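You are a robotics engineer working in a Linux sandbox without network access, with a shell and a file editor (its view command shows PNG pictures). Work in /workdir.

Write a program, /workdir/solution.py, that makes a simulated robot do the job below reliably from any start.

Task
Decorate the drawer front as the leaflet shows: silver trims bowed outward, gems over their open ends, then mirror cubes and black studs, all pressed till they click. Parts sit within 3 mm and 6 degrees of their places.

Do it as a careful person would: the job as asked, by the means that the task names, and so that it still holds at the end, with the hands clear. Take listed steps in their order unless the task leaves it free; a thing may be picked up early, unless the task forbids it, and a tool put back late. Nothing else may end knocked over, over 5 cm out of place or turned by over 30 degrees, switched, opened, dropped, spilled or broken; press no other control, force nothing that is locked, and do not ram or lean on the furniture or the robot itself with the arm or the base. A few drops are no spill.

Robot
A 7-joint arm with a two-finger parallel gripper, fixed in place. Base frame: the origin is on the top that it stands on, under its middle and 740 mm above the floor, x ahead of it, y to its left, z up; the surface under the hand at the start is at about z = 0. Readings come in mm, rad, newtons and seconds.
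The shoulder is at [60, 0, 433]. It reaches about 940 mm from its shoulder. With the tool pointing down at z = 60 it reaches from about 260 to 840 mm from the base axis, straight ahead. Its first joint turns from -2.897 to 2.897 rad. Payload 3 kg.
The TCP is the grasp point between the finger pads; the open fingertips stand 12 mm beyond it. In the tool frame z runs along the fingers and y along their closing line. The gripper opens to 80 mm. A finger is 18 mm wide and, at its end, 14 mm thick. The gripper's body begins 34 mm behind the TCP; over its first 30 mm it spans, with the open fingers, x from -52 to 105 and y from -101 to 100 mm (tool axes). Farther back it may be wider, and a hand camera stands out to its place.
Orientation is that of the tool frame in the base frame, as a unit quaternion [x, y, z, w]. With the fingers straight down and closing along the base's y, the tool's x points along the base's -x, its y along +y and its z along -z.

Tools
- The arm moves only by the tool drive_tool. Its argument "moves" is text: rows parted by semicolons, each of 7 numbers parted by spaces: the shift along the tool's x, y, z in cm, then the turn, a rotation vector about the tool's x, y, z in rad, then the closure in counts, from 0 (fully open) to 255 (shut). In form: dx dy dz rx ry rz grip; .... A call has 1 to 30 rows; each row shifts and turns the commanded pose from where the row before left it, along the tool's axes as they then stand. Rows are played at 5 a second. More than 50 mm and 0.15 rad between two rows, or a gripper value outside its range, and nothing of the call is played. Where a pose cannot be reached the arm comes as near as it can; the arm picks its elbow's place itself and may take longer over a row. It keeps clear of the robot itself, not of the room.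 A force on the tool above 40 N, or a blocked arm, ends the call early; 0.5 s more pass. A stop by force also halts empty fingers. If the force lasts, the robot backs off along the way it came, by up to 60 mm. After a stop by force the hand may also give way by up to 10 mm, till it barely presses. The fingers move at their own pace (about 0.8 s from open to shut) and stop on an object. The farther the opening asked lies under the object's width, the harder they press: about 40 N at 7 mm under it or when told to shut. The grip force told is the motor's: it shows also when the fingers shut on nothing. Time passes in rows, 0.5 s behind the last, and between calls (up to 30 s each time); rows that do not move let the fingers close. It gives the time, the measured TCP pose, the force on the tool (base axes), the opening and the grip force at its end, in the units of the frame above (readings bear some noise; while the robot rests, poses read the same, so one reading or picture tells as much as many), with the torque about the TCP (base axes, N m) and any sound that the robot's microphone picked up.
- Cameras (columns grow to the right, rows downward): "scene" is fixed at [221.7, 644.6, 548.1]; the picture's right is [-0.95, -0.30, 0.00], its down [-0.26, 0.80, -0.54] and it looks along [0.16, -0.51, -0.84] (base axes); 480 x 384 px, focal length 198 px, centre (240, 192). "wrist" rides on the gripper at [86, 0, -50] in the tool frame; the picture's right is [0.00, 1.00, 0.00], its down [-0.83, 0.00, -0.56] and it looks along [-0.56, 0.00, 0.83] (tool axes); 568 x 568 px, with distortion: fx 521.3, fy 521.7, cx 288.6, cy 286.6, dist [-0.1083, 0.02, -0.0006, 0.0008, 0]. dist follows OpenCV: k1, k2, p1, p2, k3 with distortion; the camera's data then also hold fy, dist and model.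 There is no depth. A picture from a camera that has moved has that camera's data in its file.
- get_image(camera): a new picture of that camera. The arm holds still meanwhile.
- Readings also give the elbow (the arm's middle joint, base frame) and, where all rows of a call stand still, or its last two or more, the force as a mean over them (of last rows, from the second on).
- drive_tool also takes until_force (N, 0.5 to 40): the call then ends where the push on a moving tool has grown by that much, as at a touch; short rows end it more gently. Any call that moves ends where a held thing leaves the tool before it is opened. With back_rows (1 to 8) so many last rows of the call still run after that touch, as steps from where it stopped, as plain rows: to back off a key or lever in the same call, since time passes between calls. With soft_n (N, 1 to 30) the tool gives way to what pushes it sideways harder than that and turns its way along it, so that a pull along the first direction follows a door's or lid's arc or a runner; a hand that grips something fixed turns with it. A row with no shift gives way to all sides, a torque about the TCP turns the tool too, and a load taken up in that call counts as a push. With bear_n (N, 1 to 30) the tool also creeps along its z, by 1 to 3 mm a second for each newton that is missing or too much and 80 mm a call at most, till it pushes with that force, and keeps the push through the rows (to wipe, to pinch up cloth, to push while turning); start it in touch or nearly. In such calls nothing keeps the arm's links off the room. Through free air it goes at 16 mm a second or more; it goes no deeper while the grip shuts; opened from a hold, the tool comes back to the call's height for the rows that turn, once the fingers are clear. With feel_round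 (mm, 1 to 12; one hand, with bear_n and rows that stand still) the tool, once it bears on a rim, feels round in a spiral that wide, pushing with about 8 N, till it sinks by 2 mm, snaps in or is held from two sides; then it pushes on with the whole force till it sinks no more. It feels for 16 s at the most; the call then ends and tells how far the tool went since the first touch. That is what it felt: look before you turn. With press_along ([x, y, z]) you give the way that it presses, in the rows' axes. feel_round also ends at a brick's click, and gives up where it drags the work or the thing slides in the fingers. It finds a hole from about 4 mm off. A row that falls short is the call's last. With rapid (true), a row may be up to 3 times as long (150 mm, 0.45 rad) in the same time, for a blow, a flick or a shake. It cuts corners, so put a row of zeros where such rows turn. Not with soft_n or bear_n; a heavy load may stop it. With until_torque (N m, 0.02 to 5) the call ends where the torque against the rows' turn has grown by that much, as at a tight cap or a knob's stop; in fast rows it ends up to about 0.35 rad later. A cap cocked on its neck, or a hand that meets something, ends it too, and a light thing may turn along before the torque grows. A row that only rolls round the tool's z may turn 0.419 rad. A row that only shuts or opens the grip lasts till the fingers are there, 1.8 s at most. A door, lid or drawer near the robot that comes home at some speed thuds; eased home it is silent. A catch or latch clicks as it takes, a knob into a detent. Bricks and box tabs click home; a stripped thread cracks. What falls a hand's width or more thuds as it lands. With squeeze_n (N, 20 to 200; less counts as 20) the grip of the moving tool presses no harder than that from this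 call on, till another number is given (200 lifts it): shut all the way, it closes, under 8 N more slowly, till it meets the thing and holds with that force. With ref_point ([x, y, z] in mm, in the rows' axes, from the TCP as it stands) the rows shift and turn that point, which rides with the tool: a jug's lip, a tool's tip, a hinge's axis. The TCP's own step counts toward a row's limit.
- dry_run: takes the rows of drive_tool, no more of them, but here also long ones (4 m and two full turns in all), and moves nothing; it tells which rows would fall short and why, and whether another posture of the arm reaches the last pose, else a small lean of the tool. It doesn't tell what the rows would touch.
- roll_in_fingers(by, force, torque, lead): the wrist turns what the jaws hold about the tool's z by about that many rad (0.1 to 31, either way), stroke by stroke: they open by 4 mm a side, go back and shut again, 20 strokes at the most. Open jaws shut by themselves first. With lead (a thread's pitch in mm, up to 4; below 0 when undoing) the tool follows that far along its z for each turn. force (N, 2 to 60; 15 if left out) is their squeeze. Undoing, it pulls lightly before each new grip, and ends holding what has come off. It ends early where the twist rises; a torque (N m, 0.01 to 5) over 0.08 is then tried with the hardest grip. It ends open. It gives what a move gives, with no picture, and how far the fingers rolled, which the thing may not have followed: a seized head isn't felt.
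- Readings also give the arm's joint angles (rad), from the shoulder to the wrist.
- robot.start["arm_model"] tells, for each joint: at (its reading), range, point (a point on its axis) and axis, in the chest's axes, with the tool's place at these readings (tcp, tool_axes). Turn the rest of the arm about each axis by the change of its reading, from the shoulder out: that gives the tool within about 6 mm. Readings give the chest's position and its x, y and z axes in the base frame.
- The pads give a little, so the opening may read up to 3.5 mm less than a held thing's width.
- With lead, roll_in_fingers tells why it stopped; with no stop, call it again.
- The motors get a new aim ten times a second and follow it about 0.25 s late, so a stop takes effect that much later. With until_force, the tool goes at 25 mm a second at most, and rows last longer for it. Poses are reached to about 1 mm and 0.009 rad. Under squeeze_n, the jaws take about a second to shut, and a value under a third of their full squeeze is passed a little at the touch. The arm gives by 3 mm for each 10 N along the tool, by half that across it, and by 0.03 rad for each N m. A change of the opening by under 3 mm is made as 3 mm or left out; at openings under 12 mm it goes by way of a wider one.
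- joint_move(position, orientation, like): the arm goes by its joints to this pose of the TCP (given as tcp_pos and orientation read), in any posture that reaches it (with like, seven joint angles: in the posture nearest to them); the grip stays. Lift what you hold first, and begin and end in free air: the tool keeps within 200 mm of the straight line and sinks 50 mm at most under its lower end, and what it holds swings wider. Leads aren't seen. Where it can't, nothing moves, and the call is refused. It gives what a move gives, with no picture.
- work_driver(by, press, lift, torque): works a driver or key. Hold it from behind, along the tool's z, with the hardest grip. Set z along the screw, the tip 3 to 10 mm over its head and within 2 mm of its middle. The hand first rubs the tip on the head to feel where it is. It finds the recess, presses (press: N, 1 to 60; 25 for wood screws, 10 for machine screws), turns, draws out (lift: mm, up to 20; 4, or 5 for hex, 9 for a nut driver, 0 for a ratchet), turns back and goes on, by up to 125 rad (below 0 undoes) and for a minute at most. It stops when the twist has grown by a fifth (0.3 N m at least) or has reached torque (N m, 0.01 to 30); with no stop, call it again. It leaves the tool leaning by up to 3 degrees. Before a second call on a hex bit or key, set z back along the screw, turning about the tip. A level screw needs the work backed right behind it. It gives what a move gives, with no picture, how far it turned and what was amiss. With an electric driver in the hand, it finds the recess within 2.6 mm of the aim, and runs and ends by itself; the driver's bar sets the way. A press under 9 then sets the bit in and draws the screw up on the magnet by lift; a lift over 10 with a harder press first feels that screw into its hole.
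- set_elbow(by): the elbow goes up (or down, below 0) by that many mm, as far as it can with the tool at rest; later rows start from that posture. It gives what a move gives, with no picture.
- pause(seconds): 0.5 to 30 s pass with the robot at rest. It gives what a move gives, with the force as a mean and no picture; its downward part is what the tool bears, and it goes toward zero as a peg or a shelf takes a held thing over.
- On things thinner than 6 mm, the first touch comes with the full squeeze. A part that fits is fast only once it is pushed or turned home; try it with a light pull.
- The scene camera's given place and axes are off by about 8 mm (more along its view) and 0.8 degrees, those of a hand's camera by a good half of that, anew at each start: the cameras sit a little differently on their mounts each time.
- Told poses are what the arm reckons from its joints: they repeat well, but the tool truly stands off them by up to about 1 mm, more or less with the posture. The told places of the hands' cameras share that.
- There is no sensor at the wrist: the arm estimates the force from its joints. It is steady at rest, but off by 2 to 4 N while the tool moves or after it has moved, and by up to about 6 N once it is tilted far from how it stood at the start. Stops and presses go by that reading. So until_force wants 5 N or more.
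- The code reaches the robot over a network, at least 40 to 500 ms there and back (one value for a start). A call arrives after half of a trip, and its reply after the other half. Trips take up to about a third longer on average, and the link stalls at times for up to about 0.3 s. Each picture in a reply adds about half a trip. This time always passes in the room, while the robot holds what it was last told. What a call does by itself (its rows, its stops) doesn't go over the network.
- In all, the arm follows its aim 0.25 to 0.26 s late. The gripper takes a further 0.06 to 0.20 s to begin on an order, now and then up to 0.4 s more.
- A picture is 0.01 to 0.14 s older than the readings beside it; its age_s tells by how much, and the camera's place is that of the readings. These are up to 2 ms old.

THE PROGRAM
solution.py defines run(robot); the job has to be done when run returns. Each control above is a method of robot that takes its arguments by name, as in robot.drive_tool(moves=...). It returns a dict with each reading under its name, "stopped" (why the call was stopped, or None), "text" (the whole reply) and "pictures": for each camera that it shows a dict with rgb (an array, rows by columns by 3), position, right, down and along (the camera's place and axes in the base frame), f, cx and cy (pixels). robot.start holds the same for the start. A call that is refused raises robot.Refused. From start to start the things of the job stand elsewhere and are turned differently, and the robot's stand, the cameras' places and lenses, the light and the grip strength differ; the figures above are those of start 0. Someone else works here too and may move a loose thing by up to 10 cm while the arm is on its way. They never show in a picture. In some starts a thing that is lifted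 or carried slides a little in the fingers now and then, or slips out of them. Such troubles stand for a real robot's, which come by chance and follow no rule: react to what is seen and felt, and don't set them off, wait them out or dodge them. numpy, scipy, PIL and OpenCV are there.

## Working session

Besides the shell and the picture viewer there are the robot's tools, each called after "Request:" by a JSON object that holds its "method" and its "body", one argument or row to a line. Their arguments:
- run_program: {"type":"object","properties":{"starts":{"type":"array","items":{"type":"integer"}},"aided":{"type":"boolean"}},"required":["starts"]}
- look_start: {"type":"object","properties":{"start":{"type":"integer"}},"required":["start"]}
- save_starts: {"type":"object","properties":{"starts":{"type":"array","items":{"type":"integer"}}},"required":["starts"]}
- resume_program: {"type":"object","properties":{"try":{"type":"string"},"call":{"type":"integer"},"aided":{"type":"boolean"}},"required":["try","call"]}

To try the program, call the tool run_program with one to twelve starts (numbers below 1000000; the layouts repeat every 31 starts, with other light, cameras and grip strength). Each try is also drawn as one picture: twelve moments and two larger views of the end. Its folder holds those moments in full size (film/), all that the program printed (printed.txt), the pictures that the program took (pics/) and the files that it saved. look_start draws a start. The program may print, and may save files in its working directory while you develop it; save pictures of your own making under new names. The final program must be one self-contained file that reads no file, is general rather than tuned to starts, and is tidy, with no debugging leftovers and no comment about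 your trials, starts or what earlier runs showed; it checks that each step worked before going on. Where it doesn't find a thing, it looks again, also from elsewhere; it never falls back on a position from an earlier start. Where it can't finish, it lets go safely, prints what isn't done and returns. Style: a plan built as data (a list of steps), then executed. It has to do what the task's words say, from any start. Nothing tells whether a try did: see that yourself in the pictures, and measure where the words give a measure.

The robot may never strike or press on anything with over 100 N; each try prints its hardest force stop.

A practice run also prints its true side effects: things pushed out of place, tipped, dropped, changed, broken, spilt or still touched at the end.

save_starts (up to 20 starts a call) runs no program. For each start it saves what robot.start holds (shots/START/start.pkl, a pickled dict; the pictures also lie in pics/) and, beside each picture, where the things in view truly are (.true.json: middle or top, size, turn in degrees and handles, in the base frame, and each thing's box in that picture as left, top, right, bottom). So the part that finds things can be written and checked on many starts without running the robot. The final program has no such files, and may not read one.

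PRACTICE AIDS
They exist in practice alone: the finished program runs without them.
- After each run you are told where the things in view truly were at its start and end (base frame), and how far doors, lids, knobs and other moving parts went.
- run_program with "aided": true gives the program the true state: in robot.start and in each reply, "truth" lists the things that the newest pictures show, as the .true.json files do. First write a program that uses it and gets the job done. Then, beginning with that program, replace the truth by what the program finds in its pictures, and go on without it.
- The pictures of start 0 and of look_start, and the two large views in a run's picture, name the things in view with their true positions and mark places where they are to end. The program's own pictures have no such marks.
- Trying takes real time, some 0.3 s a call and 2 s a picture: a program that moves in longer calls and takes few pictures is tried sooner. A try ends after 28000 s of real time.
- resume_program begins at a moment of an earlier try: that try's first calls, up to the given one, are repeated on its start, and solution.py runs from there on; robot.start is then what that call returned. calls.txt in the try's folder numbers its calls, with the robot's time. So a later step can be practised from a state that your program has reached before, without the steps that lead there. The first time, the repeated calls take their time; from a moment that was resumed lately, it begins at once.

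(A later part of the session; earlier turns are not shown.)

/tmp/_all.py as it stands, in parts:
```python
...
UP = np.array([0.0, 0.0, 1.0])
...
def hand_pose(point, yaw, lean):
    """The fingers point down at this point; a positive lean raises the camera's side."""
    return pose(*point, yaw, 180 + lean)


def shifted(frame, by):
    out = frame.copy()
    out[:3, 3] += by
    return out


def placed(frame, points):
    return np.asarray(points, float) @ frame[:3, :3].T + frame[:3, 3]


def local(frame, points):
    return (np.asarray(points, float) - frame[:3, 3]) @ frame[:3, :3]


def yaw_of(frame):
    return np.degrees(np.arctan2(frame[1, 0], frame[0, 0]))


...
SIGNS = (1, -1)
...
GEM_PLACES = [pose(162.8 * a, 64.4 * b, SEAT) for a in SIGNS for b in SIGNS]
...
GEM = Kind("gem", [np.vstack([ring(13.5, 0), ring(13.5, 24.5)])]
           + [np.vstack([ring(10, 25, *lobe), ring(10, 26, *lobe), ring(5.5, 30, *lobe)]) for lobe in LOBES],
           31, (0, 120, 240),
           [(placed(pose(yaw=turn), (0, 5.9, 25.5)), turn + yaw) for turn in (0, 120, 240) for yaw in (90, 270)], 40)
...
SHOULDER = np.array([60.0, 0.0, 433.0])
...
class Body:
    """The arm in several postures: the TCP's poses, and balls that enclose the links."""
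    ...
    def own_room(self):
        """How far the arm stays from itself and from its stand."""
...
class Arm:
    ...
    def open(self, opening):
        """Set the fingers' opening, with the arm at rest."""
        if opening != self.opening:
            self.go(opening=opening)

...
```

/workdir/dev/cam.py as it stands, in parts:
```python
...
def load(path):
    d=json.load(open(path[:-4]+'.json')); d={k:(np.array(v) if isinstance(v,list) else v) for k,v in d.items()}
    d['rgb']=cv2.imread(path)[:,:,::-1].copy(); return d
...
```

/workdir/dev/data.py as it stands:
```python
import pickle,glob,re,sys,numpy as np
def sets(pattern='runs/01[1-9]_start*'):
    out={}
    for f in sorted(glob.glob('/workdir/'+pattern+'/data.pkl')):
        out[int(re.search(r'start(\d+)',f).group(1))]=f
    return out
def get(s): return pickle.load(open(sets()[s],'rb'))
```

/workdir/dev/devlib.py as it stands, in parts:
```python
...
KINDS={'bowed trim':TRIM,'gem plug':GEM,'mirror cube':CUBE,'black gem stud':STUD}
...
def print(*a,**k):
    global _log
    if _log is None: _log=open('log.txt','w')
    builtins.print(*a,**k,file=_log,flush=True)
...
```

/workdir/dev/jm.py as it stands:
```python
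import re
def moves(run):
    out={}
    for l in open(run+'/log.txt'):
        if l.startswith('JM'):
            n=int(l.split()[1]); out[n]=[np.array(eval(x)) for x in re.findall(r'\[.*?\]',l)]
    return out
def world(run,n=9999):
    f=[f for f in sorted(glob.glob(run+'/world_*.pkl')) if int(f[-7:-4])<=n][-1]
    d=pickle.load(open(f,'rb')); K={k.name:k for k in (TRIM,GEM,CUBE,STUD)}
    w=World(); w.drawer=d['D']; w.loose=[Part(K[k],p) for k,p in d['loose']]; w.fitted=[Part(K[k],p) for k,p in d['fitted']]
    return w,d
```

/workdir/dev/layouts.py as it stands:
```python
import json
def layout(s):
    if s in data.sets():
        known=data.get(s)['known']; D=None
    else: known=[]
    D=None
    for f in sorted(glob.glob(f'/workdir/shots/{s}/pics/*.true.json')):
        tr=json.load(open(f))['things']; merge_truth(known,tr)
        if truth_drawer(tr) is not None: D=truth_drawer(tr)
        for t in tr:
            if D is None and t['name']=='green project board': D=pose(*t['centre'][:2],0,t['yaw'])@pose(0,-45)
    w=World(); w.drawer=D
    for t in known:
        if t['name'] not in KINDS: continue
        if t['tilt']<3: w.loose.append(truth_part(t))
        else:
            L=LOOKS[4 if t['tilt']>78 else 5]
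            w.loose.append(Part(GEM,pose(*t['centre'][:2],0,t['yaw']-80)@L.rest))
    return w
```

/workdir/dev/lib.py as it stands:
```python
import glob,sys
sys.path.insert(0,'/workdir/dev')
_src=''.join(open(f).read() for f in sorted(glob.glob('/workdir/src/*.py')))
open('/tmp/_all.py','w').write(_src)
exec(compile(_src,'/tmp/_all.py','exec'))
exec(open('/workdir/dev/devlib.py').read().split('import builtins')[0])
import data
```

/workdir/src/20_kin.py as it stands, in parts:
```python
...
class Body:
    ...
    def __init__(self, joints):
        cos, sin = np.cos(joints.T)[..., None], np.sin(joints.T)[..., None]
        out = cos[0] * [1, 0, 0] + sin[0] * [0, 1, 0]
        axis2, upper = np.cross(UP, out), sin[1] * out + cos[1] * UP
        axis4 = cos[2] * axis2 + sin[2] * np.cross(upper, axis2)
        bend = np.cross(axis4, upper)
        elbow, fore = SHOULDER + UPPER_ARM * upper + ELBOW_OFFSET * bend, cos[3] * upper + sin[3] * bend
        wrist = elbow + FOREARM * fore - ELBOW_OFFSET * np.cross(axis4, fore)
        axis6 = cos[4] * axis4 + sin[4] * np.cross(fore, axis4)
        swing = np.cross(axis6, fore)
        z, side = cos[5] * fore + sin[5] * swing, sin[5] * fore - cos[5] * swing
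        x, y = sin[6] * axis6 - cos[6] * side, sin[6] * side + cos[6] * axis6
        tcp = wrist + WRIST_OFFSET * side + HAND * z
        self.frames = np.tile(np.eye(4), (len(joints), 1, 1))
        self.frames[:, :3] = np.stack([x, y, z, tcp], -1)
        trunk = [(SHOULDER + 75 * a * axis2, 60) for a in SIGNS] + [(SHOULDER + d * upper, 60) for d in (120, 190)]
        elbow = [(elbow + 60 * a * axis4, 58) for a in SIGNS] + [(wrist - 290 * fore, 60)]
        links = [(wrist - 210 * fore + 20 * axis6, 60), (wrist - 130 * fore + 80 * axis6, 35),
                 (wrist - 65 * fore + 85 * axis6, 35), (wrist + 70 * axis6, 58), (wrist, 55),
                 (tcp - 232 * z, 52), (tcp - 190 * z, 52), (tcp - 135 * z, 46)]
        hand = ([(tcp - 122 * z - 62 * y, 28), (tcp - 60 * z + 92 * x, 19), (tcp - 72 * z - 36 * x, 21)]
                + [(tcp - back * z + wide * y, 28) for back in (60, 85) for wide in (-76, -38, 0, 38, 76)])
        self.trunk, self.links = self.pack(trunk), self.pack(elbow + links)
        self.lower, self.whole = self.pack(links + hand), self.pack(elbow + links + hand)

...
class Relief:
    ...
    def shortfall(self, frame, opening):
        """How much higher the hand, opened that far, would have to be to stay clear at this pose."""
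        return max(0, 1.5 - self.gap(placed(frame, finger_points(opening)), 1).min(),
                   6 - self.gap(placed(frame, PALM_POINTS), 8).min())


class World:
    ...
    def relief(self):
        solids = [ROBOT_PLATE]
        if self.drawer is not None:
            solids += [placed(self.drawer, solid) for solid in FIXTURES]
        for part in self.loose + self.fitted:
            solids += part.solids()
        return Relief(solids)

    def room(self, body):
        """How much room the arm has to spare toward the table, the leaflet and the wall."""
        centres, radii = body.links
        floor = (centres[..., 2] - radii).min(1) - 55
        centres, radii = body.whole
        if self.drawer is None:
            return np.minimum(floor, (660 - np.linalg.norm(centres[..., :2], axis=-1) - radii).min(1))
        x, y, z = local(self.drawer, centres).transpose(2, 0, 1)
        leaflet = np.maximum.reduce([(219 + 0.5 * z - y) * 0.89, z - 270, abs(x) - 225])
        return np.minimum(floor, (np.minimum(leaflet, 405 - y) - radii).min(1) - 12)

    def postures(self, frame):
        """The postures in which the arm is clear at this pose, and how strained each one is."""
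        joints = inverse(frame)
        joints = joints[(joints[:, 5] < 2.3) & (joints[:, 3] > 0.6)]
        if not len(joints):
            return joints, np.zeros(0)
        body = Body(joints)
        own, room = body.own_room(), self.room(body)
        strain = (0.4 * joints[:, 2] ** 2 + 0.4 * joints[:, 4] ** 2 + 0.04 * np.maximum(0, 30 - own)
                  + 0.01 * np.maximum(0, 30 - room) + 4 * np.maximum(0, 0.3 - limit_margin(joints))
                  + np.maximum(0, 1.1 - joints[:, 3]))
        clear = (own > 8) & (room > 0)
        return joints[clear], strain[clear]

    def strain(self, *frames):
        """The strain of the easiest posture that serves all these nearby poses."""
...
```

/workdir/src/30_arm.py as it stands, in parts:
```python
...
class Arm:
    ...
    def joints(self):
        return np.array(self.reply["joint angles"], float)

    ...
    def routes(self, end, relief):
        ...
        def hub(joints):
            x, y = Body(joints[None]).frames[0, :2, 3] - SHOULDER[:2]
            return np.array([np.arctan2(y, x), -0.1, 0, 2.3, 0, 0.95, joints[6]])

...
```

```bash
cd /workdir && ls shots/24 shots/24/pics; ls runs | tail -30; ls runs/025_start1 | head -30; python - <<'E'
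import cv2
a=cv2.imread('shots/24/pics/000_scene.png'); print(a.shape)
import numpy as np
ims=[cv2.resize(cv2.imread(f'shots/{s}/pics/000_scene.png'),None,fx=2,fy=2,interpolation=cv2.INTER_CUBIC) for s in (1,21,24,17)]
cv2.imwrite('/tmp/m.png',np.vstack([np.hstack(ims[:2]),np.hstack(ims[2:])]))
E
```

```text
shots/24:
pics
start.pkl

shots/24/pics:
000_scene.json
000_scene.png
000_scene.true.json
000_wrist.json
000_wrist.png
000_wrist.true.json
014_start7
015_start7
016_start1
017_start7
018_start7
019_start7
020_start7
021_start0
021_start2
021_start3
021_start4
021_start5
021_start7
022_start7
023_start0
023_start4
023_start5
024_start4
025_start1
025_start10
025_start12
025_start17
025_start21
025_start24
025_start26
025_start6
025_start8
025_start9
026_start1
027_start1
calls.txt
film
film.png
grip_032.pkl
grip_069.pkl
log.txt
pics
printed.txt
solution.py
world_020.pkl
world_076.pkl
world_177.pkl
world_179.pkl
world_181.pkl
world_183.pkl
world_185.pkl
world_187.pkl
world_189.pkl
world_191.pkl
world_193.pkl
(384, 480, 3)
```

View /tmp/m.png

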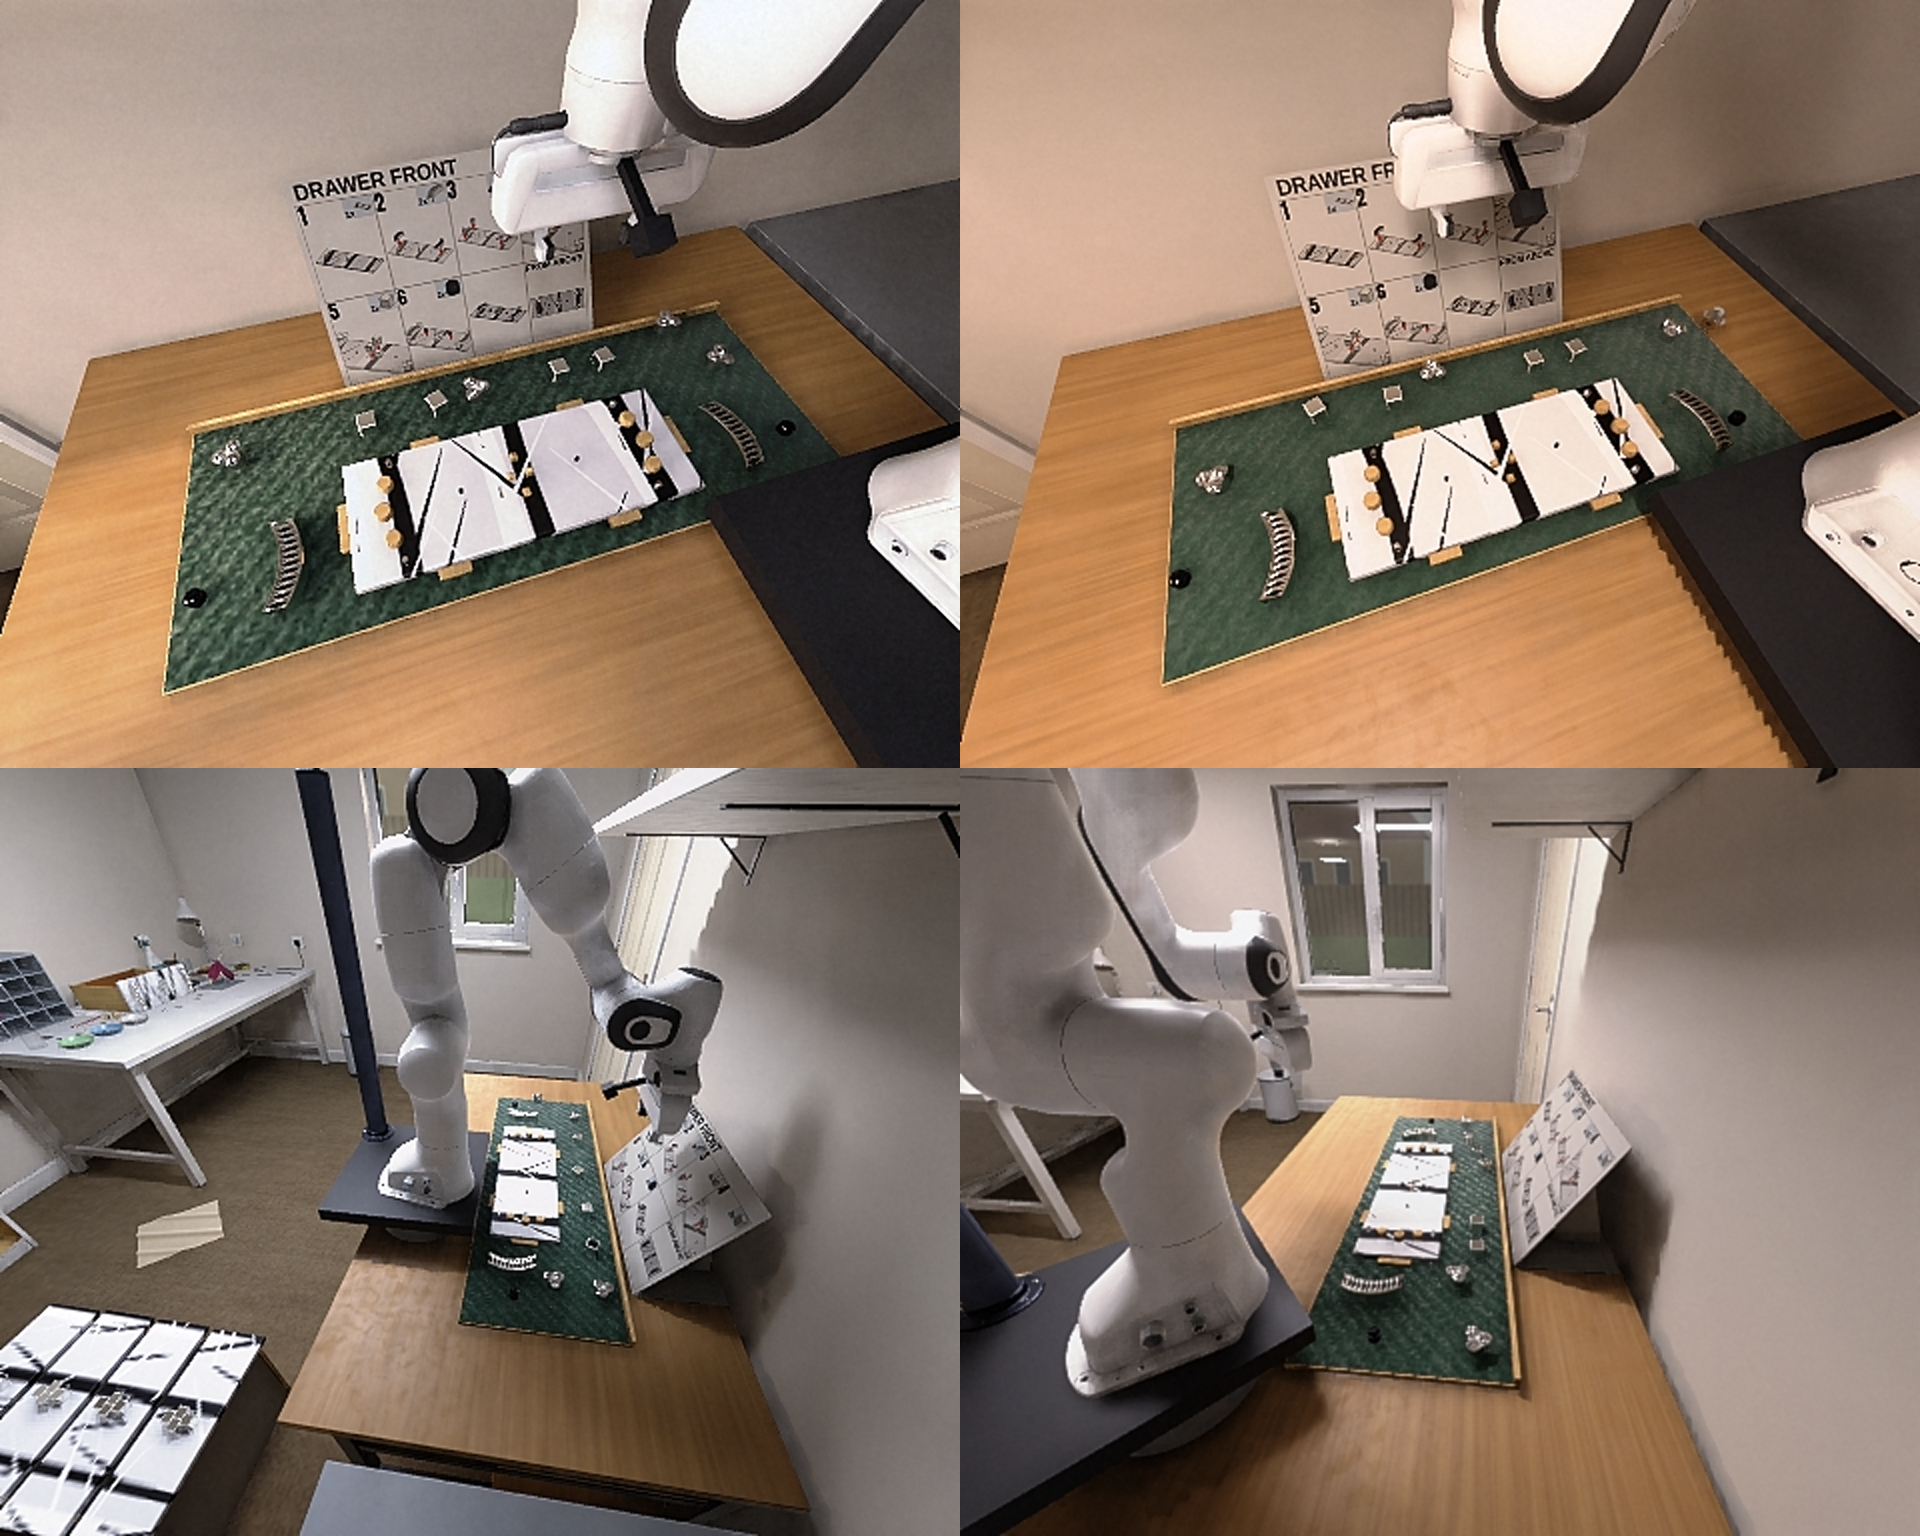

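```bash
cd /workdir && cat > dev/t10.py <<'E'
exec(open('/workdir/dev/lib.py').read())
exec(open('/workdir/dev/layouts.py').read())
for s in range(31):
    w=layout(s)
    if w.drawer is None: print(s,'none'); continue
    d=json.load(open(f'shots/{s}/pics/000_scene.json'))
    e=local(w.drawer,d['position']); a=np.array(d['along'])@w.drawer[:3,:3]
    things={}
    for f in glob.glob(f'/workdir/shots/{s}/pics/*.true.json'):
        for t in json.load(open(f))['things']: things[t['name']]=t
    lf=things.get('leaflet')
    print(s,'eye',e.round(),'along',a.round(2),'f',round(d['f']),'robot',local(w.drawer,SHOULDER).round()[:2],'yaw',round(yaw_of(w.drawer)),'leaf',lf and local(w.drawer,lf['centre']).round(), lf and round(lf['yaw']-yaw_of(w.drawer),1), [k for k in things if k not in KINDS and k not in('leaflet','drawer front','green project board')])
E
python dev/t10.py
```

```text
0 eye [-400.  -38.  548.] along [ 0.51  0.16 -0.84] f 198 robot [ 245. -200.] yaw -90 leaf None None []
1 eye [-103. -204.  548.] along [ 0.16  0.56 -0.81] f 215 robot [ 395. -200.] yaw -90 leaf [  0. 317. 133.] -0.0 []
2 eye [837. 136. 552.] along [-0.79 -0.42 -0.45] f 218 robot [ 345. -200.] yaw -90 leaf [  9. 321. 133.] -1.0 []
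3 eye [486. 246. 550.] along [-0.63 -0.31 -0.71] f 217 robot [ 252. -217.] yaw -135 leaf None None []
4 eye [-402. -203.  549.] along [ 0.31  0.62 -0.72] f 179 robot [ 245. -200.] yaw -90 leaf [  0. 317. 133.] -0.0 []
5 eye [988. 137. 710.] along [-0.72 -0.31 -0.62] f 246 robot [ 345. -200.] yaw -90 leaf [ 10. 320. 133.] -0.0 []
6 eye [-302.  -40.  548.] along [ 0.29 -0.04 -0.96] f 192 robot [ 345. -200.] yaw -90 leaf None None []
7 eye [-350. -205.  549.] along [ 0.47  0.49 -0.73] f 184 robot [ 295. -200.] yaw -90 leaf [  0. 317. 133.] -0.0 []
8 eye [-402. -206.  708.] along [ 0.32  0.4  -0.86] f 181 robot [ 245. -200.] yaw -90 leaf [  0. 317. 133.] -0.0 []
9 eye [-153. -208.  708.] along [ 0.21  0.21 -0.95] f 225 robot [ 345. -200.] yaw -90 leaf None None []
10 eye [-302. -205.  708.] along [ 0.33  0.47 -0.82] f 246 robot [ 345. -200.] yaw -90 leaf [  0. 317. 133.] -0.0 []
11 eye [-302.  137.  548.] along [ 0.29 -0.34 -0.9 ] f 161 robot [ 345. -200.] yaw -90 leaf None None []
12 eye [-351. -207.  709.] along [ 0.4   0.29 -0.87] f 162 robot [ 295. -200.] yaw -90 leaf [  0. 317. 133.] -0.0 []
13 eye [837. -37. 551.] along [-0.8   0.27 -0.53] f 247 robot [ 345. -200.] yaw -90 leaf [  0. 317. 133.] -0.0 []
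14 eye [-353. -204.  550.] along [ 0.19  0.57 -0.8 ] f 186 robot [ 295. -200.] yaw -90 leaf [  8. 318. 133.] -0.0 []
15 eye [738. 143. 550.] along [-0.71  0.26 -0.65] f 185 robot [ 245. -200.] yaw -90 leaf [  0. 317. 133.] -0.0 []
16 eye [887. -41. 711.] along [-0.73 -0.14 -0.67] f 227 robot [ 245. -200.] yaw -90 leaf [  0. 317. 133.] -0.0 []
17 eye [755. 128. 553.] along [-0.87 -0.07 -0.48] f 192 robot [ 403. -218.] yaw -135 leaf None None []
18 eye [-401.  -40.  707.] along [ 0.42 -0.   -0.91] f 236 robot [ 245. -200.] yaw -90 leaf None None []
19 eye [-153. -204.  548.] along [ 0.21  0.56 -0.8 ] f 210 robot [ 345. -200.] yaw -90 leaf [  0. 317. 133.] -0.0 []
20 eye [-391. -431.  551.] along [ 0.56  0.58 -0.59] f 246 robot [ 303. -218.] yaw -135 leaf [  0. 317. 133.] 0.0 []
21 eye [-153. -204.  548.] along [ 0.18  0.56 -0.81] f 209 robot [ 345. -200.] yaw -90 leaf [  0. 317. 133.] -0.0 []
22 eye [-300.  138.  549.] along [ 0.48 -0.23 -0.85] f 172 robot [ 345. -200.] yaw -90 leaf None None []
23 eye [986. 140. 711.] along [-0.82 -0.03 -0.57] f 209 robot [ 345. -200.] yaw -90 leaf None None []
24 eye [787. -41. 710.] along [-0.77 -0.1  -0.62] f 187 robot [ 145. -200.] yaw -90 leaf [115. 322. 133.] 1.0 []
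25 eye [987. 144. 712.] along [-0.8   0.36 -0.49] f 214 robot [ 345. -200.] yaw -90 leaf None None []
26 eye [-217. -556.  551.] along [ 0.38  0.74 -0.56] f 223 robot [ 352. -218.] yaw -135 leaf [ -6. 325. 133.] 0.0 []
27 eye [-352. -205.  708.] along [ 0.32  0.48 -0.82] f 246 robot [ 295. -200.] yaw -90 leaf [  0. 317. 133.] -0.0 []
28 eye [-301. -205.  549.] along [ 0.41  0.5  -0.76] f 204 robot [ 345. -200.] yaw -90 leaf [ -4. 322. 133.] -1.0 []
29 none
30 eye [-351.  138.  548.] along [ 0.42 -0.17 -0.89] f 161 robot [ 295. -200.] yaw -90 leaf None None []
```

```bash
cd /workdir && cat > dev/t11.py <<'E'
exec(open('/workdir/dev/lib.py').read())
exec(open('/workdir/dev/layouts.py').read())
import sys
def ray(s,u,v):
    w=layout(s); d=json.load(open(f'shots/{s}/pics/000_scene.json'))
    r=np.array(d['along'])+np.array(d['right'])*(u-d['cx'])/d['f']+np.array(d['down'])*(v-d['cy'])/d['f']
    return local(w.drawer,d['position']), r@w.drawer[:3,:3]
ims=[]
for s in (2,13,17,24,25,20):
    im=cv2.imread(f'shots/{s}/pics/000_scene.png')[:130]
    im=cv2.resize(im,None,fx=2,fy=2,interpolation=cv2.INTER_CUBIC); cv2.putText(im,str(s),(5,250),0,1,(0,0,255),2)
    ims.append(im)
cv2.imwrite('/tmp/m.png',np.vstack([np.hstack(ims[i:i+2]) for i in (0,2,4)]))
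for s,pts in ((24,[(383,34.5),(313.5,34),(374,58),(297.5,31)]),(17,[(336,27),(266.5,28),(331,52.5)])):
    e,r=ray(s,*pts[0]); p=e+r*(428-e[1])/r[1]; print(s,'wall end',p)
    for uv in pts[1:]:
        e,r=ray(s,*uv); print('  same x',e+r*(p[0]-e[0])/r[0],'same z',e+r*(p[2]-e[2])/r[2])
    if s==24:
        for uv in [(361,19),(479,20),(470,22),(479,45)]:
            e,r=ray(s,*uv); print('  near, same z',e+r*(p[2]-e[2])/r[2])
E
python dev/t11.py
```

```text
24 wall end [-337.72  428.    736.29]
  same x [-337.72  137.82  738.95] same z [-233.3   121.2   736.29]
  same x [-337.72  426.17  653.98] same z [1305.82 -256.71  736.29]
  same x [-337.72   66.23  749.42] same z [ 39.85  30.2  736.29]
  near, same z [402.87  82.05 736.29]
  near, same z [363.   262.67 736.29]
  near, same z [325.11 278.29 736.29]
  near, same z [ 4014.03 -2512.22   736.29]
17 wall end [-266.85  428.    764.56]
  same x [-266.85  151.26  766.33] same z [-258.42  151.07  764.56]
  same x [-266.85  426.89  681.2 ] same z [-930.47  621.14  764.56]
```

View /tmp/m.png

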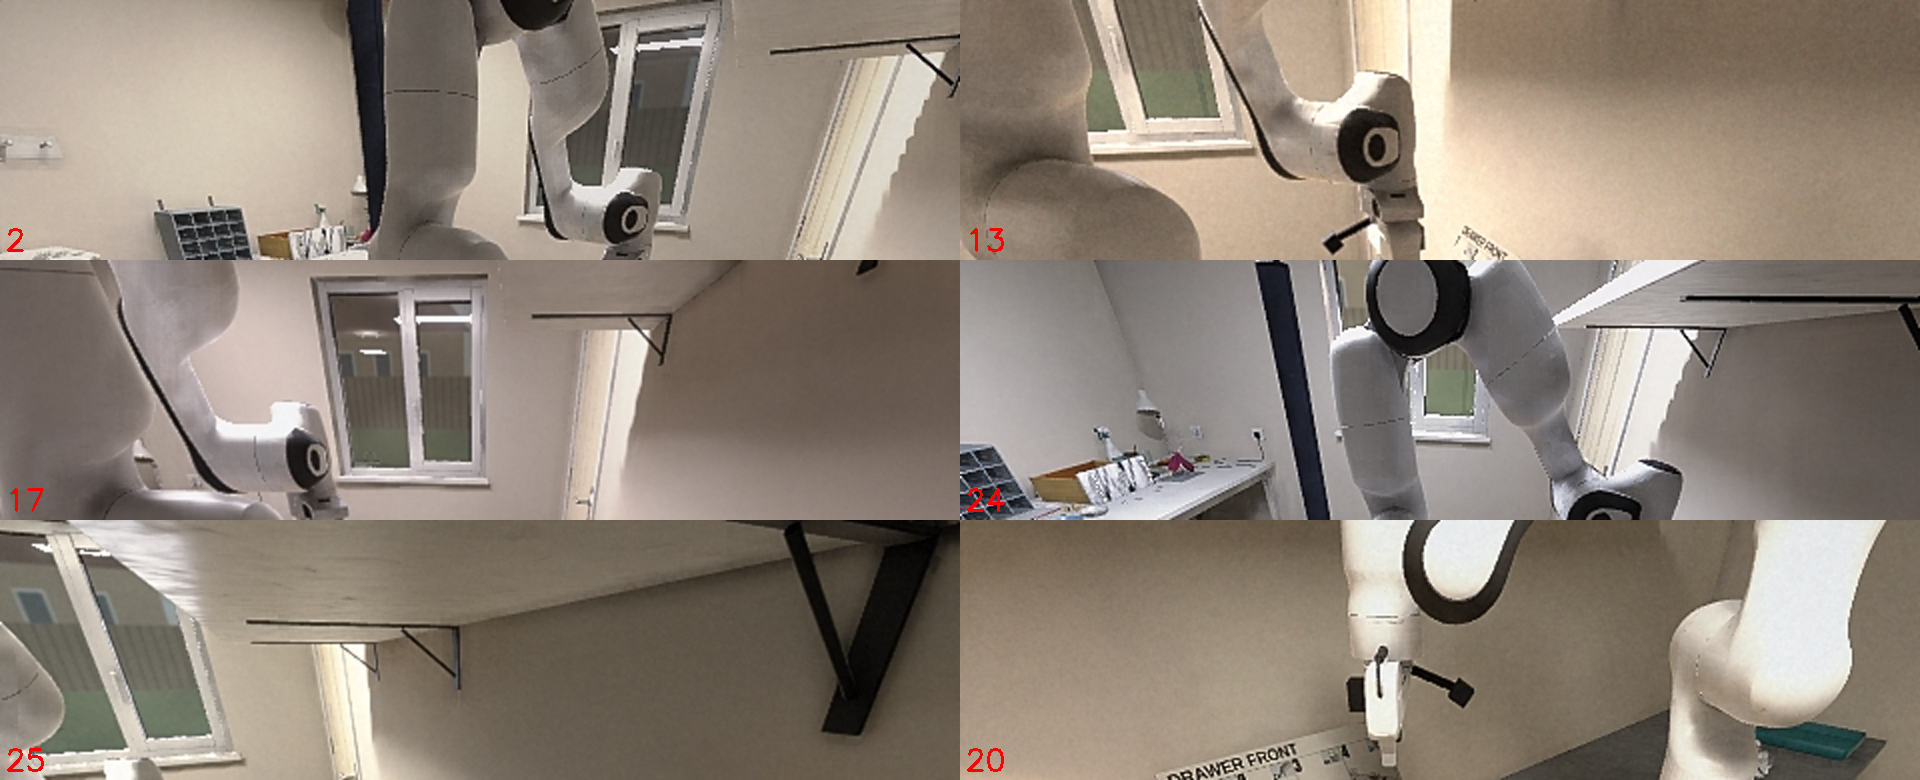

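```bash
cd /workdir && cat > dev/t12.py <<'E'
exec(open('/workdir/dev/t11.py').read().split('ims=[]')[0])
exec(open('/workdir/dev/jm.py').read())
s=25
for pts in ([(229,53.5),(123.5,51),(229.5,84.5),(201,54)],[(190,62.5),(125,61.5),(189,80)],[(467,9),(421,107)]):
    e,r=ray(s,*pts[0]); p=e+r*(428-e[1])/r[1]; print(s,'wall end',p,[ (lambda e,r:(e+r*(p[0]-e[0])/r[0]).round())(*ray(s,*uv)) for uv in pts[1:]])
for uv in [(41.5,0),(100,52)]:
    e,r=ray(s,*uv); print('edge',e+r*(760-e[2])/r[2])
def gap(D,q,y0=75,z0=755):
    c,r=Body(q).whole; p=local(D,c)
    g=np.hypot(np.maximum(y0-p[...,1],0),np.maximum(z0-p[...,2],0))-r
    return g.min(1),g.argmin(1),p
for run in sorted(glob.glob('runs/025_*'))+sorted(glob.glob('runs/023_*')):
    w,d=world(run); out=[]
    for n,(a,like,b) in moves(run).items():
        g,i,p=gap(w.drawer,np.linspace(a,b,30)); k=g.argmin()
        out.append((round(g[k]),n,int(i[k]),p[k,i[k]].round().astype(int).tolist(),'STOP' if abs(like-b).max()>0.3 else ''))
    seen=[]; 
    print(run[5:],[o for o in sorted(out)[:3]])
E
python dev/t12.py
```

```text
25 wall end [273.77 428.   763.92] [array([274., 140., 761.]), array([274., 427., 680.]), array([274., 341., 760.])]
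25 wall end [-254.69  428.    758.83] [array([-255.,  134.,  758.]), array([-255.,  414.,  681.])]
25 wall end [845.98 428.   761.67] [array([846., 416., 681.])]
edge [733.07  94.03 760.  ]
edge [234.95  83.8  760.  ]
025_start1 [(-12, 135, 2, [419, 37, 726], ''), (-12, 137, 2, [419, 37, 726], ''), (-12, 167, 3, [387, 40, 722], '')]
025_start10 [(1, 1, 2, [157, 32, 711], ''), (19, 5, 2, [147, 2, 723], ''), (31, 9, 2, [275, 0, 704], '')]
025_start12 [(2, 1, 2, [98, 23, 721], ''), (2, 174, 2, [255, 37, 706], ''), (3, 173, 2, [237, 32, 709], '')]
025_start17 [(40, 5, 2, [146, -9, 700], ''), (45, 31, 1, [401, 4, 681], ''), (45, 104, 1, [384, 2, 682], '')]
025_start21 [(-12, 29, 3, [339, 40, 722], ''), (-11, 245, 3, [346, 40, 720], ''), (-9, 246, 2, [394, 41, 717], 'STOP')]
025_start24 [(-11, 204, 3, [149, 40, 720], ''), (-11, 205, 3, [156, 40, 720], ''), (-11, 261, 3, [139, 40, 720], '')]
025_start26 [(10, 108, 2, [228, 38, 696], ''), (11, 107, 2, [219, 28, 701], ''), (17, 194, 2, [228, 23, 698], '')]
025_start6 [(31, 5, 2, [125, -9, 719], ''), (34, 31, 1, [350, 14, 687], ''), (34, 57, 1, [342, 15, 685], '')]
025_start8 [(-2, 1, 2, [83, 40, 709], ''), (32, 9, 2, [236, 4, 696], ''), (33, 58, 1, [247, 19, 683], '')]
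025_start9 [(-5, 179, 2, [273, 46, 708], ''), (-5, 180, 2, [273, 46, 708], ''), (8, 178, 2, [223, 63, 688], '')]
023_start0 [(-5, 95, 2, [278, 40, 712], ''), (-4, 96, 2, [288, 39, 712], ''), (28, 9, 2, [248, 8, 697], '')]
023_start4 [(-13, 185, 3, [240, 41, 723], ''), (-11, 94, 3, [243, 41, 720], ''), (-7, 95, 2, [348, 39, 716], '')]
023_start5 [(-12, 220, 3, [344, 43, 720], ''), (3, 221, 3, [441, 23, 720], ''), (26, 120, 2, [230, 42, 676], '')]
```

```bash
cd /workdir && cat > dev/t13.py <<'E'
exec(open('/workdir/dev/lib.py').read())
exec(open('/workdir/dev/jm.py').read())
def gap(D,q,y0=82,z0=760):
    c,r=Body(q).whole; p=local(D,c)
    g=np.hypot(np.maximum(y0-p[...,1],0),np.maximum(z0-p[...,2],0))-r
    return g,p
for run,ns in (('runs/025_start1',(135,136,137,167,168,176,177)),('runs/025_start21',(29,30,245,246))):
    w,d=world(run); M=moves(run)
    for n in ns:
        if n not in M: continue
        a,like,b=M[n]
        print(run[9:],n,a,like,b if abs(like-b).max()>0.1 else '')
        g,p=gap(w.drawer,np.linspace(a,like,9)); print('   ',g.min(1).round(),g.argmin(1),'at end',gap(w.drawer,b[None])[0][0,:4].round())
E
python dev/t13.py; grep -E "^STOP" runs/025_start1/log.txt runs/025_start21/log.txt | cut -c1-400 | head -4
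```

```text
start1 135 [-0.2  -0.1  -0.06  2.3  -0.01  0.95 -0.52] [-0.27  0.1   0.17  2.29 -0.46  1.23 -0.53] [-0.12  0.1   0.02  2.3  -0.45  1.22 -0.55]
    [ 1.  1.  3.  6. 11. 11.  5. -0. -4.] [3 3 3 3 3 2 2 2 2] at end [106. 118.  -4.  38.]
start1 137 [-0.12  0.1   0.02  2.3  -0.45  1.22 -0.55] [-0.26 -0.1   0.    2.3   0.    0.95 -0.55] 
    [-4. -0.  5. 11. 11.  6.  2.  0. -0.] [2 2 2 2 3 3 3 3 3] at end [160. 191.  53.   0.]
start1 167 [-0.41 -0.1   0.01  2.3  -0.    0.95  0.32] [ 0.45 -0.11  0.07  2.29  0.01  0.97  0.45] 
    [ 8.  2. -2. -3. -1.  3. 10. 20. 33.] [3 3 3 3 3 3 3 3 3] at end [213. 154.  73.  32.]
start1 168 [ 0.41 -0.11  0.1   2.29  0.01  0.98  0.44] [ 1.45 -0.1   0.    2.3   0.    0.95  0.59] 
    [ 32.  48.  67.  82.  84.  95. 122. 154. 158.] [3 3 3 8 8 8 8 1 1] at end [277. 158. 200. 214.]
start1 177 [ 0.5   0.37  0.04  2.13 -0.11  1.23 -0.09] [-0.68  0.02  0.17  2.66 -0.11  1.05 -0.08] [ 0.13  0.26  0.07  2.31 -0.1   1.18 -0.1 ]
    [28. 22. 17. 13. 12. 15. 25. 40. 59.] [2 2 2 2 2 2 2 2 2] at end [83. 62. 16. 84.]
start21 29 [-0.64 -0.1   0.13  2.3   0.02  0.95  0.34] [ 0.44 -0.11  0.1   2.29  0.01  0.97 -0.99] 
    [13.  4. -1. -3. -2.  3. 10. 22. 37.] [3 3 3 3 3 3 3 3 3] at end [216. 155.  77.  37.]
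start21 30 [ 0.39 -0.11  0.14  2.29  0.02  0.97 -0.99] [ 1.58 -0.1   0.    2.3   0.    0.95 -2.31] [ 1.44 -0.1   0.14  2.3   0.02  0.95 -2.32]
    [ 37.  56.  78.  82.  89. 116. 155. 160. 165.] [3 3 3 8 8 8 1 1 1] at end [290. 170. 229. 252.]
start21 245 [ 1.13 -0.1  -0.05  2.3  -0.01  0.95 -1.96] [-0.26 -0.1   0.    2.3   0.    0.95 -0.34] 
    [95. 87. 66. 40. 21.  8.  0. -2.  1.] [8 8 3 3 3 3 3 3 3] at end [160. 191.  53.   1.]
start21 246 [-0.19 -0.1  -0.07  2.3  -0.01  0.95 -0.34] [ 0.14  0.51 -0.28  2.32 -0.18  0.87 -0.34] [-0.06  0.2  -0.14  2.32 -0.09  0.9  -0.34]
    [ 1.  5.  8. -1.  5. 22. 45. 47. 46.] [3 3 2 2 2 2 2 0 1] at end [75. 97.  5. 68.]
runs/025_start1/log.txt:STOP call 70 drive_tool stopped in row 2: the held thing left the tool; the commanded pose is now the measured one
runs/025_start1/log.txt:STOP call 177 joint_move the arm was blocked; the commanded pose is now the measured one
runs/025_start1/log.txt:STOP call 179 joint_move the arm was blocked (forearm on something outside); the commanded pose is now the measured one
runs/025_start1/log.txt:STOP call 181 joint_move the arm was blocked (forearm on something outside); the commanded pose is now the measured one
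```

```bash
cd /workdir && cat > dev/t14.py <<'E'
exec(open('/workdir/dev/lib.py').read())
exec(open('/workdir/dev/jm.py').read())
import collections
for q2,q4 in ((-0.1,2.3),(-0.2,2.45),(-0.25,2.5),(-0.3,2.5),(-0.3,2.6),(-0.4,2.6)):
    q=np.array([[0,q2,0,q4,0,np.pi-q2-q4,0]]); b=Body(q); c,r=b.whole
    print(q2,q4,'tcp',b.frames[0,:3,3],'shelf gap',(np.hypot(np.maximum(342-c[...,0],0),np.maximum(760-c[...,2],0))-r).min().round(),'own',b.own_room())
for run in sorted(glob.glob('runs/02[135]_*')):
    t=open(run+'/log.txt').read()
    msgs=collections.Counter(re.sub(r'\[.*','',l)[8:150] for l in t.splitlines() if l.startswith('REFUSED'))
    if msgs: print(run,dict(msgs))
t=open('runs/025_start24/log.txt').read()
ends=set()
for l in re.findall(r'REFUSED.*',t):
    a=re.findall(r'array\(\[(.*?)\]\)',l); ends.add((len(a),tuple(np.round(eval(a[-1]),1))))
for e in sorted(ends)[:24]: print(e[0],np.array(e[1]),Body(np.array([e[1]])).own_room())
E
python dev/t14.py
```

```text
-0.1 2.3 tcp [557.55   0.   389.37] shelf gap -2.0 own [157.37]
-0.2 2.45 tcp [516.68   0.   375.06] shelf gap 29.0 own [141.62]
-0.25 2.5 tcp [500.36   0.   375.56] shelf gap 44.0 own [136.06]
-0.3 2.5 tcp [492.44   0.   392.98] shelf gap 53.0 own [136.06]
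-0.3 2.6 tcp [474.75   0.   357.94] shelf gap 65.0 own [124.49]
-0.4 2.6 tcp [459.95   0.   389.9 ] shelf gap 80.0 own [121.94]
runs/025_start24 {'it found no way there; nothing moved ': 102}
1 [-0.4  0.4 -0.1  3.  -2.1  0.  -1.5] [-3.72]
1 [-0.3  0.4 -0.2  2.9 -2.3 -0.  -1.3] [19.37]
1 [-0.2  0.4 -0.2  2.8 -2.5 -0.  -1. ] [53.63]
1 [-0.2  0.4 -0.2  2.9 -2.5 -0.  -1. ] [5.77]
1 [-0.2  0.4 -0.2  2.9 -2.3 -0.  -1.3] [21.19]
1 [-0.2  0.4 -0.2  2.9 -2.3 -0.  -1.2] [21.12]
1 [-0.1  0.4 -0.2  2.8 -2.5 -0.  -1. ] [55.63]
1 [ 0.   0.4  0.1  2.8  2.5 -0.   0.8] [55.57]
1 [ 0.   0.4  0.1  2.8  2.6 -0.   0.7] [50.]
1 [ 0.1  0.4  0.1  2.9  2.3 -0.   1. ] [21.44]
1 [ 0.1  0.4  0.1  2.9  2.3 -0.   1.1] [21.27]
1 [ 0.1  0.4  0.1  2.9  2.4 -0.   1. ] [14.04]
1 [0.3 0.4 0.1 2.9 2.1 0.  1.3] [40.58]
2 [-0.4  0.4 -0.1  3.  -2.1  0.1 -1.6] [-6.63]
2 [-0.4  0.4 -0.1  3.  -2.1  0.1 -1.5] [-6.72]
2 [ 0.   0.4  0.1  2.8  2.5 -0.   0.8] [55.57]
2 [ 0.   0.4  0.1  2.8  2.6 -0.   0.8] [50.42]
2 [ 0.   0.4  0.2  2.8  2.5 -0.   0.8] [56.57]
2 [ 0.1  0.4  0.1  2.9  2.3 -0.   1. ] [21.44]
2 [0.3 0.4 0.  2.9 2.2 0.  1.3] [33.81]
2 [0.3 0.4 0.1 2.9 2.2 0.  1.3] [31.81]
3 [-0.4  0.4 -0.1  3.  -2.1  0.  -1.5] [-3.72]
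3 [-0.4  0.4 -0.1  3.  -2.1  0.1 -1.5] [-6.72]
3 [-0.3  0.4 -0.2  2.9 -2.3 -0.  -1.3] [19.37]
```

```bash
cd /workdir && python - <<'E'
import re
p='src/20_kin.py'; s=open(p).read()
s=s.replace("""        elbow = [(elbow + 60 * a * axis4, 58) for a in SIGNS] + [(wrist - 290 * fore, 60)]
""","""        elbow = [(elbow + 60 * a * axis4, 58) for a in SIGNS] + [(wrist - d * fore, 60) for d in (324, 270)]
""")
old=s[s.index("    def room(self, body):"):s.index("    def postures(self, frame):")]
new='''    def room(self, body):
        """How much room the arm has to spare toward the table, the leaflet, the wall and the shelf on it."""
        centres, radii = body.links
        floor = (centres[..., 2] - radii).min(1) - 55
        centres, radii = body.whole
        if self.drawer is None:   # the wall may be on any side
            x, y, z = 1000, np.linalg.norm(centres[..., :2] - SHOULDER[:2], axis=-1) - 200, centres[..., 2]
        else:
            x, y, z = local(self.drawer, centres).transpose(2, 0, 1)
        leaflet = np.maximum(np.maximum((219 + 0.5 * z - y) * 0.89, z - 270), abs(x - 50) - 280)
        shelf = np.hypot(np.maximum(0, 82 - y), np.maximum(0, 758 - z))
        return np.minimum(floor, (np.minimum.reduce([leaflet, 405 - y, shelf]) - radii).min(1) - 12)

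'''
s=s.replace(old,new)
open(p,'w').write(s)
p='src/30_arm.py'; s=open(p).read()
s=s.replace("np.array([np.arctan2(y, x), -0.1, 0, 2.3, 0, 0.95, joints[6]])","np.array([np.arctan2(y, x), -0.3, 0, 2.5, 0, 0.95, joints[6]])")
open(p,'w').write(s)
E
cat > dev/t15.py <<'E'
exec(open('/workdir/dev/lib.py').read())
exec(open('/workdir/dev/jm.py').read())
w,d=world('runs/025_start24'); print(len(w.fitted),local(w.drawer,SHOULDER))
place=w.drawer@GEM_PLACES[1]; print(place[:3,3]); rel=w.relief()
for pt,yaw in GEM.grasps:
    for lean in (-40,-30,-20,-10,0,10,20,30,40,50):
        f=hand_pose(placed(place,pt),yaw+yaw_of(place),lean)
        j,s=w.postures(f); sh=rel.shortfall(f,47)
        if len(j) and sh<6:
            k=s.argmin(); print(yaw,lean,'short %.1f strain %.2f/%.2f'%(sh,s[k],w.strain(f,shifted(f,62*UP))),j[k],Body(j[k][None]).own_room(), 'min|q5| %.2f'%abs(j[:,4]).min())
E
python dev/t15.py; cat dev/t6.py
```

```text
3 [ 146.22 -201.02  433.  ]
[196.68 -16.1   26.  ]
90 40 short 0.0 strain 0.95/1.14 [-0.05  0.55 -0.03  2.87 -0.09  0.42  0.02] [19.67] min|q5| 0.01
270 -20 short 3.9 strain 1.45/2.66 [-0.04  0.64  0.29  2.88  1.47 -0.1   1.91] [34.22] min|q5| 1.38
270 -10 short 0.0 strain 2.71/2.74 [-0.73  0.62  0.18  2.83 -2.23  0.25 -1.47] [21.68] min|q5| 2.09
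270 0 short 0.0 strain 4.12/4.25 [ 0.9   0.67 -0.41  2.89  2.54  0.45  1.12] [8.96] min|q5| 2.44
exec(open('/workdir/dev/lib.py').read()); exec(open('/workdir/dev/layouts.py').read())
for s in map(int,sys.argv[1:]):
    w=layout(s)
    if w.drawer is None: continue
    out=[]; t0=time.time()
    for step in PLAN:
        place=w.drawer@step.place
        for k in range(4):
            parts=sorted((p for p in w.loose if p.kind is step.kind),key=lambda p:apart(p.pose,place))
            if not parts: out.append('-'); w.fitted.append(Part(step.kind,place)); break
            tr=next((t for t in (plan_fitting(w,p,place) for p in parts) if t),None)
            if tr:
                w.loose.remove(tr.part); w.fitted.append(Part(step.kind,tr.target)); e=tr.target@np.linalg.inv(tr.part.pose)@tr.grasp
                out.append('%s%.1f/%.0f'%(step.kind.name[0],tr.cost,tilt_of(e))); break
            p=parts[0]; tr=plan_moving(w,p)
            if not tr:
                for b in blockers(w,p):
                    tr=plan_moving(w,b)
                    if tr: out.append('[block]'); break
            if tr:
                e=tr.target@np.linalg.inv(tr.part.pose)@tr.grasp
                out.append('[move %.1f %.0f>%.0f]'%(tr.cost,tilt_of(tr.grasp),tilt_of(e))); w.loose.remove(tr.part); w.loose.append(Part(tr.part.kind,pose(*tr.target[:2,3],10,yaw_of(tr.target)))); continue
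            pu=plan_push(w,p)
            if pu:
                d=pu[1][:3,3]-pu[0][:3,3]; out.append('[push %s %s]'%(pu[0][:3,3].round(),d.round())); p.pose=shifted(p.pose,d*.87); continue
            out.append('FAIL'+str(p.pose[:3,3].round())); w.loose.remove(p); w.fitted.append(Part(step.kind,place)); break
    print(s,'%.0fs'%(time.time()-t0),' '.join(out),flush=True)
```

```bash
cd /workdir && cat > dev/t16.py <<'E'
exec(open('/workdir/dev/lib.py').read())
exec(open('/workdir/dev/jm.py').read())
Q=[]
for run in sorted(glob.glob('runs/02[135]_*')):
    for n,(a,like,b) in moves(run).items(): Q.append(np.r_[like,b,abs(like-b).max(),abs(like-a).max()])
Q=np.array(Q); print(len(Q))
for r in Q[np.argsort(-abs(Q[:,4]))[:8]]: print(r[:7],r[7:14],r[14:])
print('q4');
for r in Q[np.argsort(-abs(Q[:,3]))[:5]]: print(r[:7],r[7:14],r[14:])
print('q6');
for r in Q[np.argsort(Q[:,5])[:5]]: print(r[:7],r[7:14],r[14:])
print('dev',np.percentile(Q[:,14],[50,90,99,100]))
t=open('runs/025_start24/log.txt').read()
for l in re.findall(r'REFUSED.*',t)[:4]: print(re.sub(r'\s+',' ',l)[48:330])
E
python dev/t16.py
```

```text
905
[-0.19  0.39  0.49  2.92 -2.21  0.22 -0.65] [-0.18  0.39  0.47  2.92 -2.21  0.21 -0.65] [0.01 1.54]
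[0.49 0.43 0.12 2.89 2.12 0.06 1.62] [0.47 0.43 0.13 2.88 2.13 0.05 1.61] [0.02 2.19]
[-0.05  0.41  0.07  2.92 -2.07  0.03 -1.06] [-0.06  0.41  0.07  2.92 -2.06  0.03 -1.07] [0.01 1.39]
[-0.03  0.41  0.05  2.92 -2.06  0.02 -1.06] [-0.04  0.41  0.06  2.92 -2.05  0.02 -1.07] [0.01 1.08]
[-0.01  0.41  0.03  2.92 -2.06  0.01 -1.06] [-0.02  0.41  0.04  2.92 -2.05  0.02 -1.08] [0.02 1.06]
[ 0.04  0.4   0.47  2.87 -2.01  0.2  -0.65] [ 0.04  0.4   0.47  2.87 -2.    0.2  -0.67] [0.01 2.63]
[-0.54  0.43 -0.06  2.89 -1.95  0.08 -1.78] [-0.52  0.43 -0.08  2.88 -1.96  0.07 -1.77] [0.03 2.04]
[-0.54  0.43 -0.06  2.89 -1.95  0.08 -1.78] [-0.5   0.43 -0.08  2.88 -1.96  0.07 -1.76] [0.03 2.05]
q4
[ 1.1   0.1  -0.03  2.96  1.33  0.05  1.31] [1.03 0.1  0.03 2.96 1.32 0.04 1.31] [0.07 1.34]
[-0.06  0.24  0.1   2.96  0.51  0.16 -0.22] [-0.07  0.24  0.1   2.96  0.49  0.17 -0.21] [0.02 1.64]
[ 0.11  0.37  0.23  2.96  0.45 -0.19  0.66] [ 0.19  0.35  0.08  2.98  0.15 -0.19  0.9 ] [0.3  0.83]
[-0.88  0.35  0.16  2.96 -0.59  0.22 -2.74] [-0.9   0.35  0.17  2.96 -0.61  0.22 -2.72] [0.02 2.71]
[-0.01  0.23  0.07  2.96  0.53  0.18 -0.22] [-0.05  0.24  0.1   2.96  0.47  0.18 -0.18] [0.06 1.6 ]
q6
[ 0.8   0.79  0.35  2.21 -0.5  -0.31 -3.38] [ 0.81  0.79  0.32  2.2  -0.56 -0.32 -3.33] [0.06 0.84]
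[ 1.63  0.82 -0.29  2.1   0.11 -0.3  -2.81] [ 1.65  0.82 -0.33  2.1   0.03 -0.3  -2.73] [0.08 1.66]
[ 1.22  0.82  0.09  2.03 -0.04 -0.3  -3.24] [ 1.25  0.82  0.03  2.03 -0.18 -0.29 -3.08] [0.16 1.24]
[ 1.1   0.82 -0.03  2.02 -0.   -0.29 -3.1 ] [ 1.13  0.82 -0.09  2.01 -0.15 -0.28 -2.94] [0.16 1.09]
[ 0.42  0.81  0.35  2.17 -0.57 -0.28 -3.34] [ 0.42  0.81  0.35  2.16 -0.6  -0.28 -3.31] [0.03 0.45]
dev [0.03 0.09 0.34 0.81]
.81 0.36 0.25 2.88 -0.99 0.03 -1.28] [array([-0.82, 0.36, 0.25, 2.87, -1.02, 0.03, -1.25]), array([-0.43, 0.38, -0.09, 2.95, -2.12, 0.06, -1.54])]
.17 -0.1 0.05 2.3 0.01 0.95 -1.54] [array([-0.22, -0.1 , 0. , 2.3 , 0. , 0.95, -1.28]), array([-0.12, -0.1 , 0. , 2.3 , 0. , 0.95, -1.54]), array([-0.43, 0.38, -0.09, 2.95, -2.12, 0.06, -1.54])]
.17 -0.1 0.05 2.3 0.01 0.95 -1.54] [array([-0.24, 0.41, -0.2 , 2.9 , -2.3 , -0. , -1.28])]
.18 -0.1 0.06 2.3 0.01 0.95 -1.29] [array([-0.12, -0.1 , 0. , 2.3 , 0. , 0.95, -1.54]), array([-0.12, -0.1 , 0. , 2.3 , 0. , 0.95, -1.28]), array([-0.24, 0.41, -0.2 , 2.9 , -2.3 , -0. , -1.28])]
```

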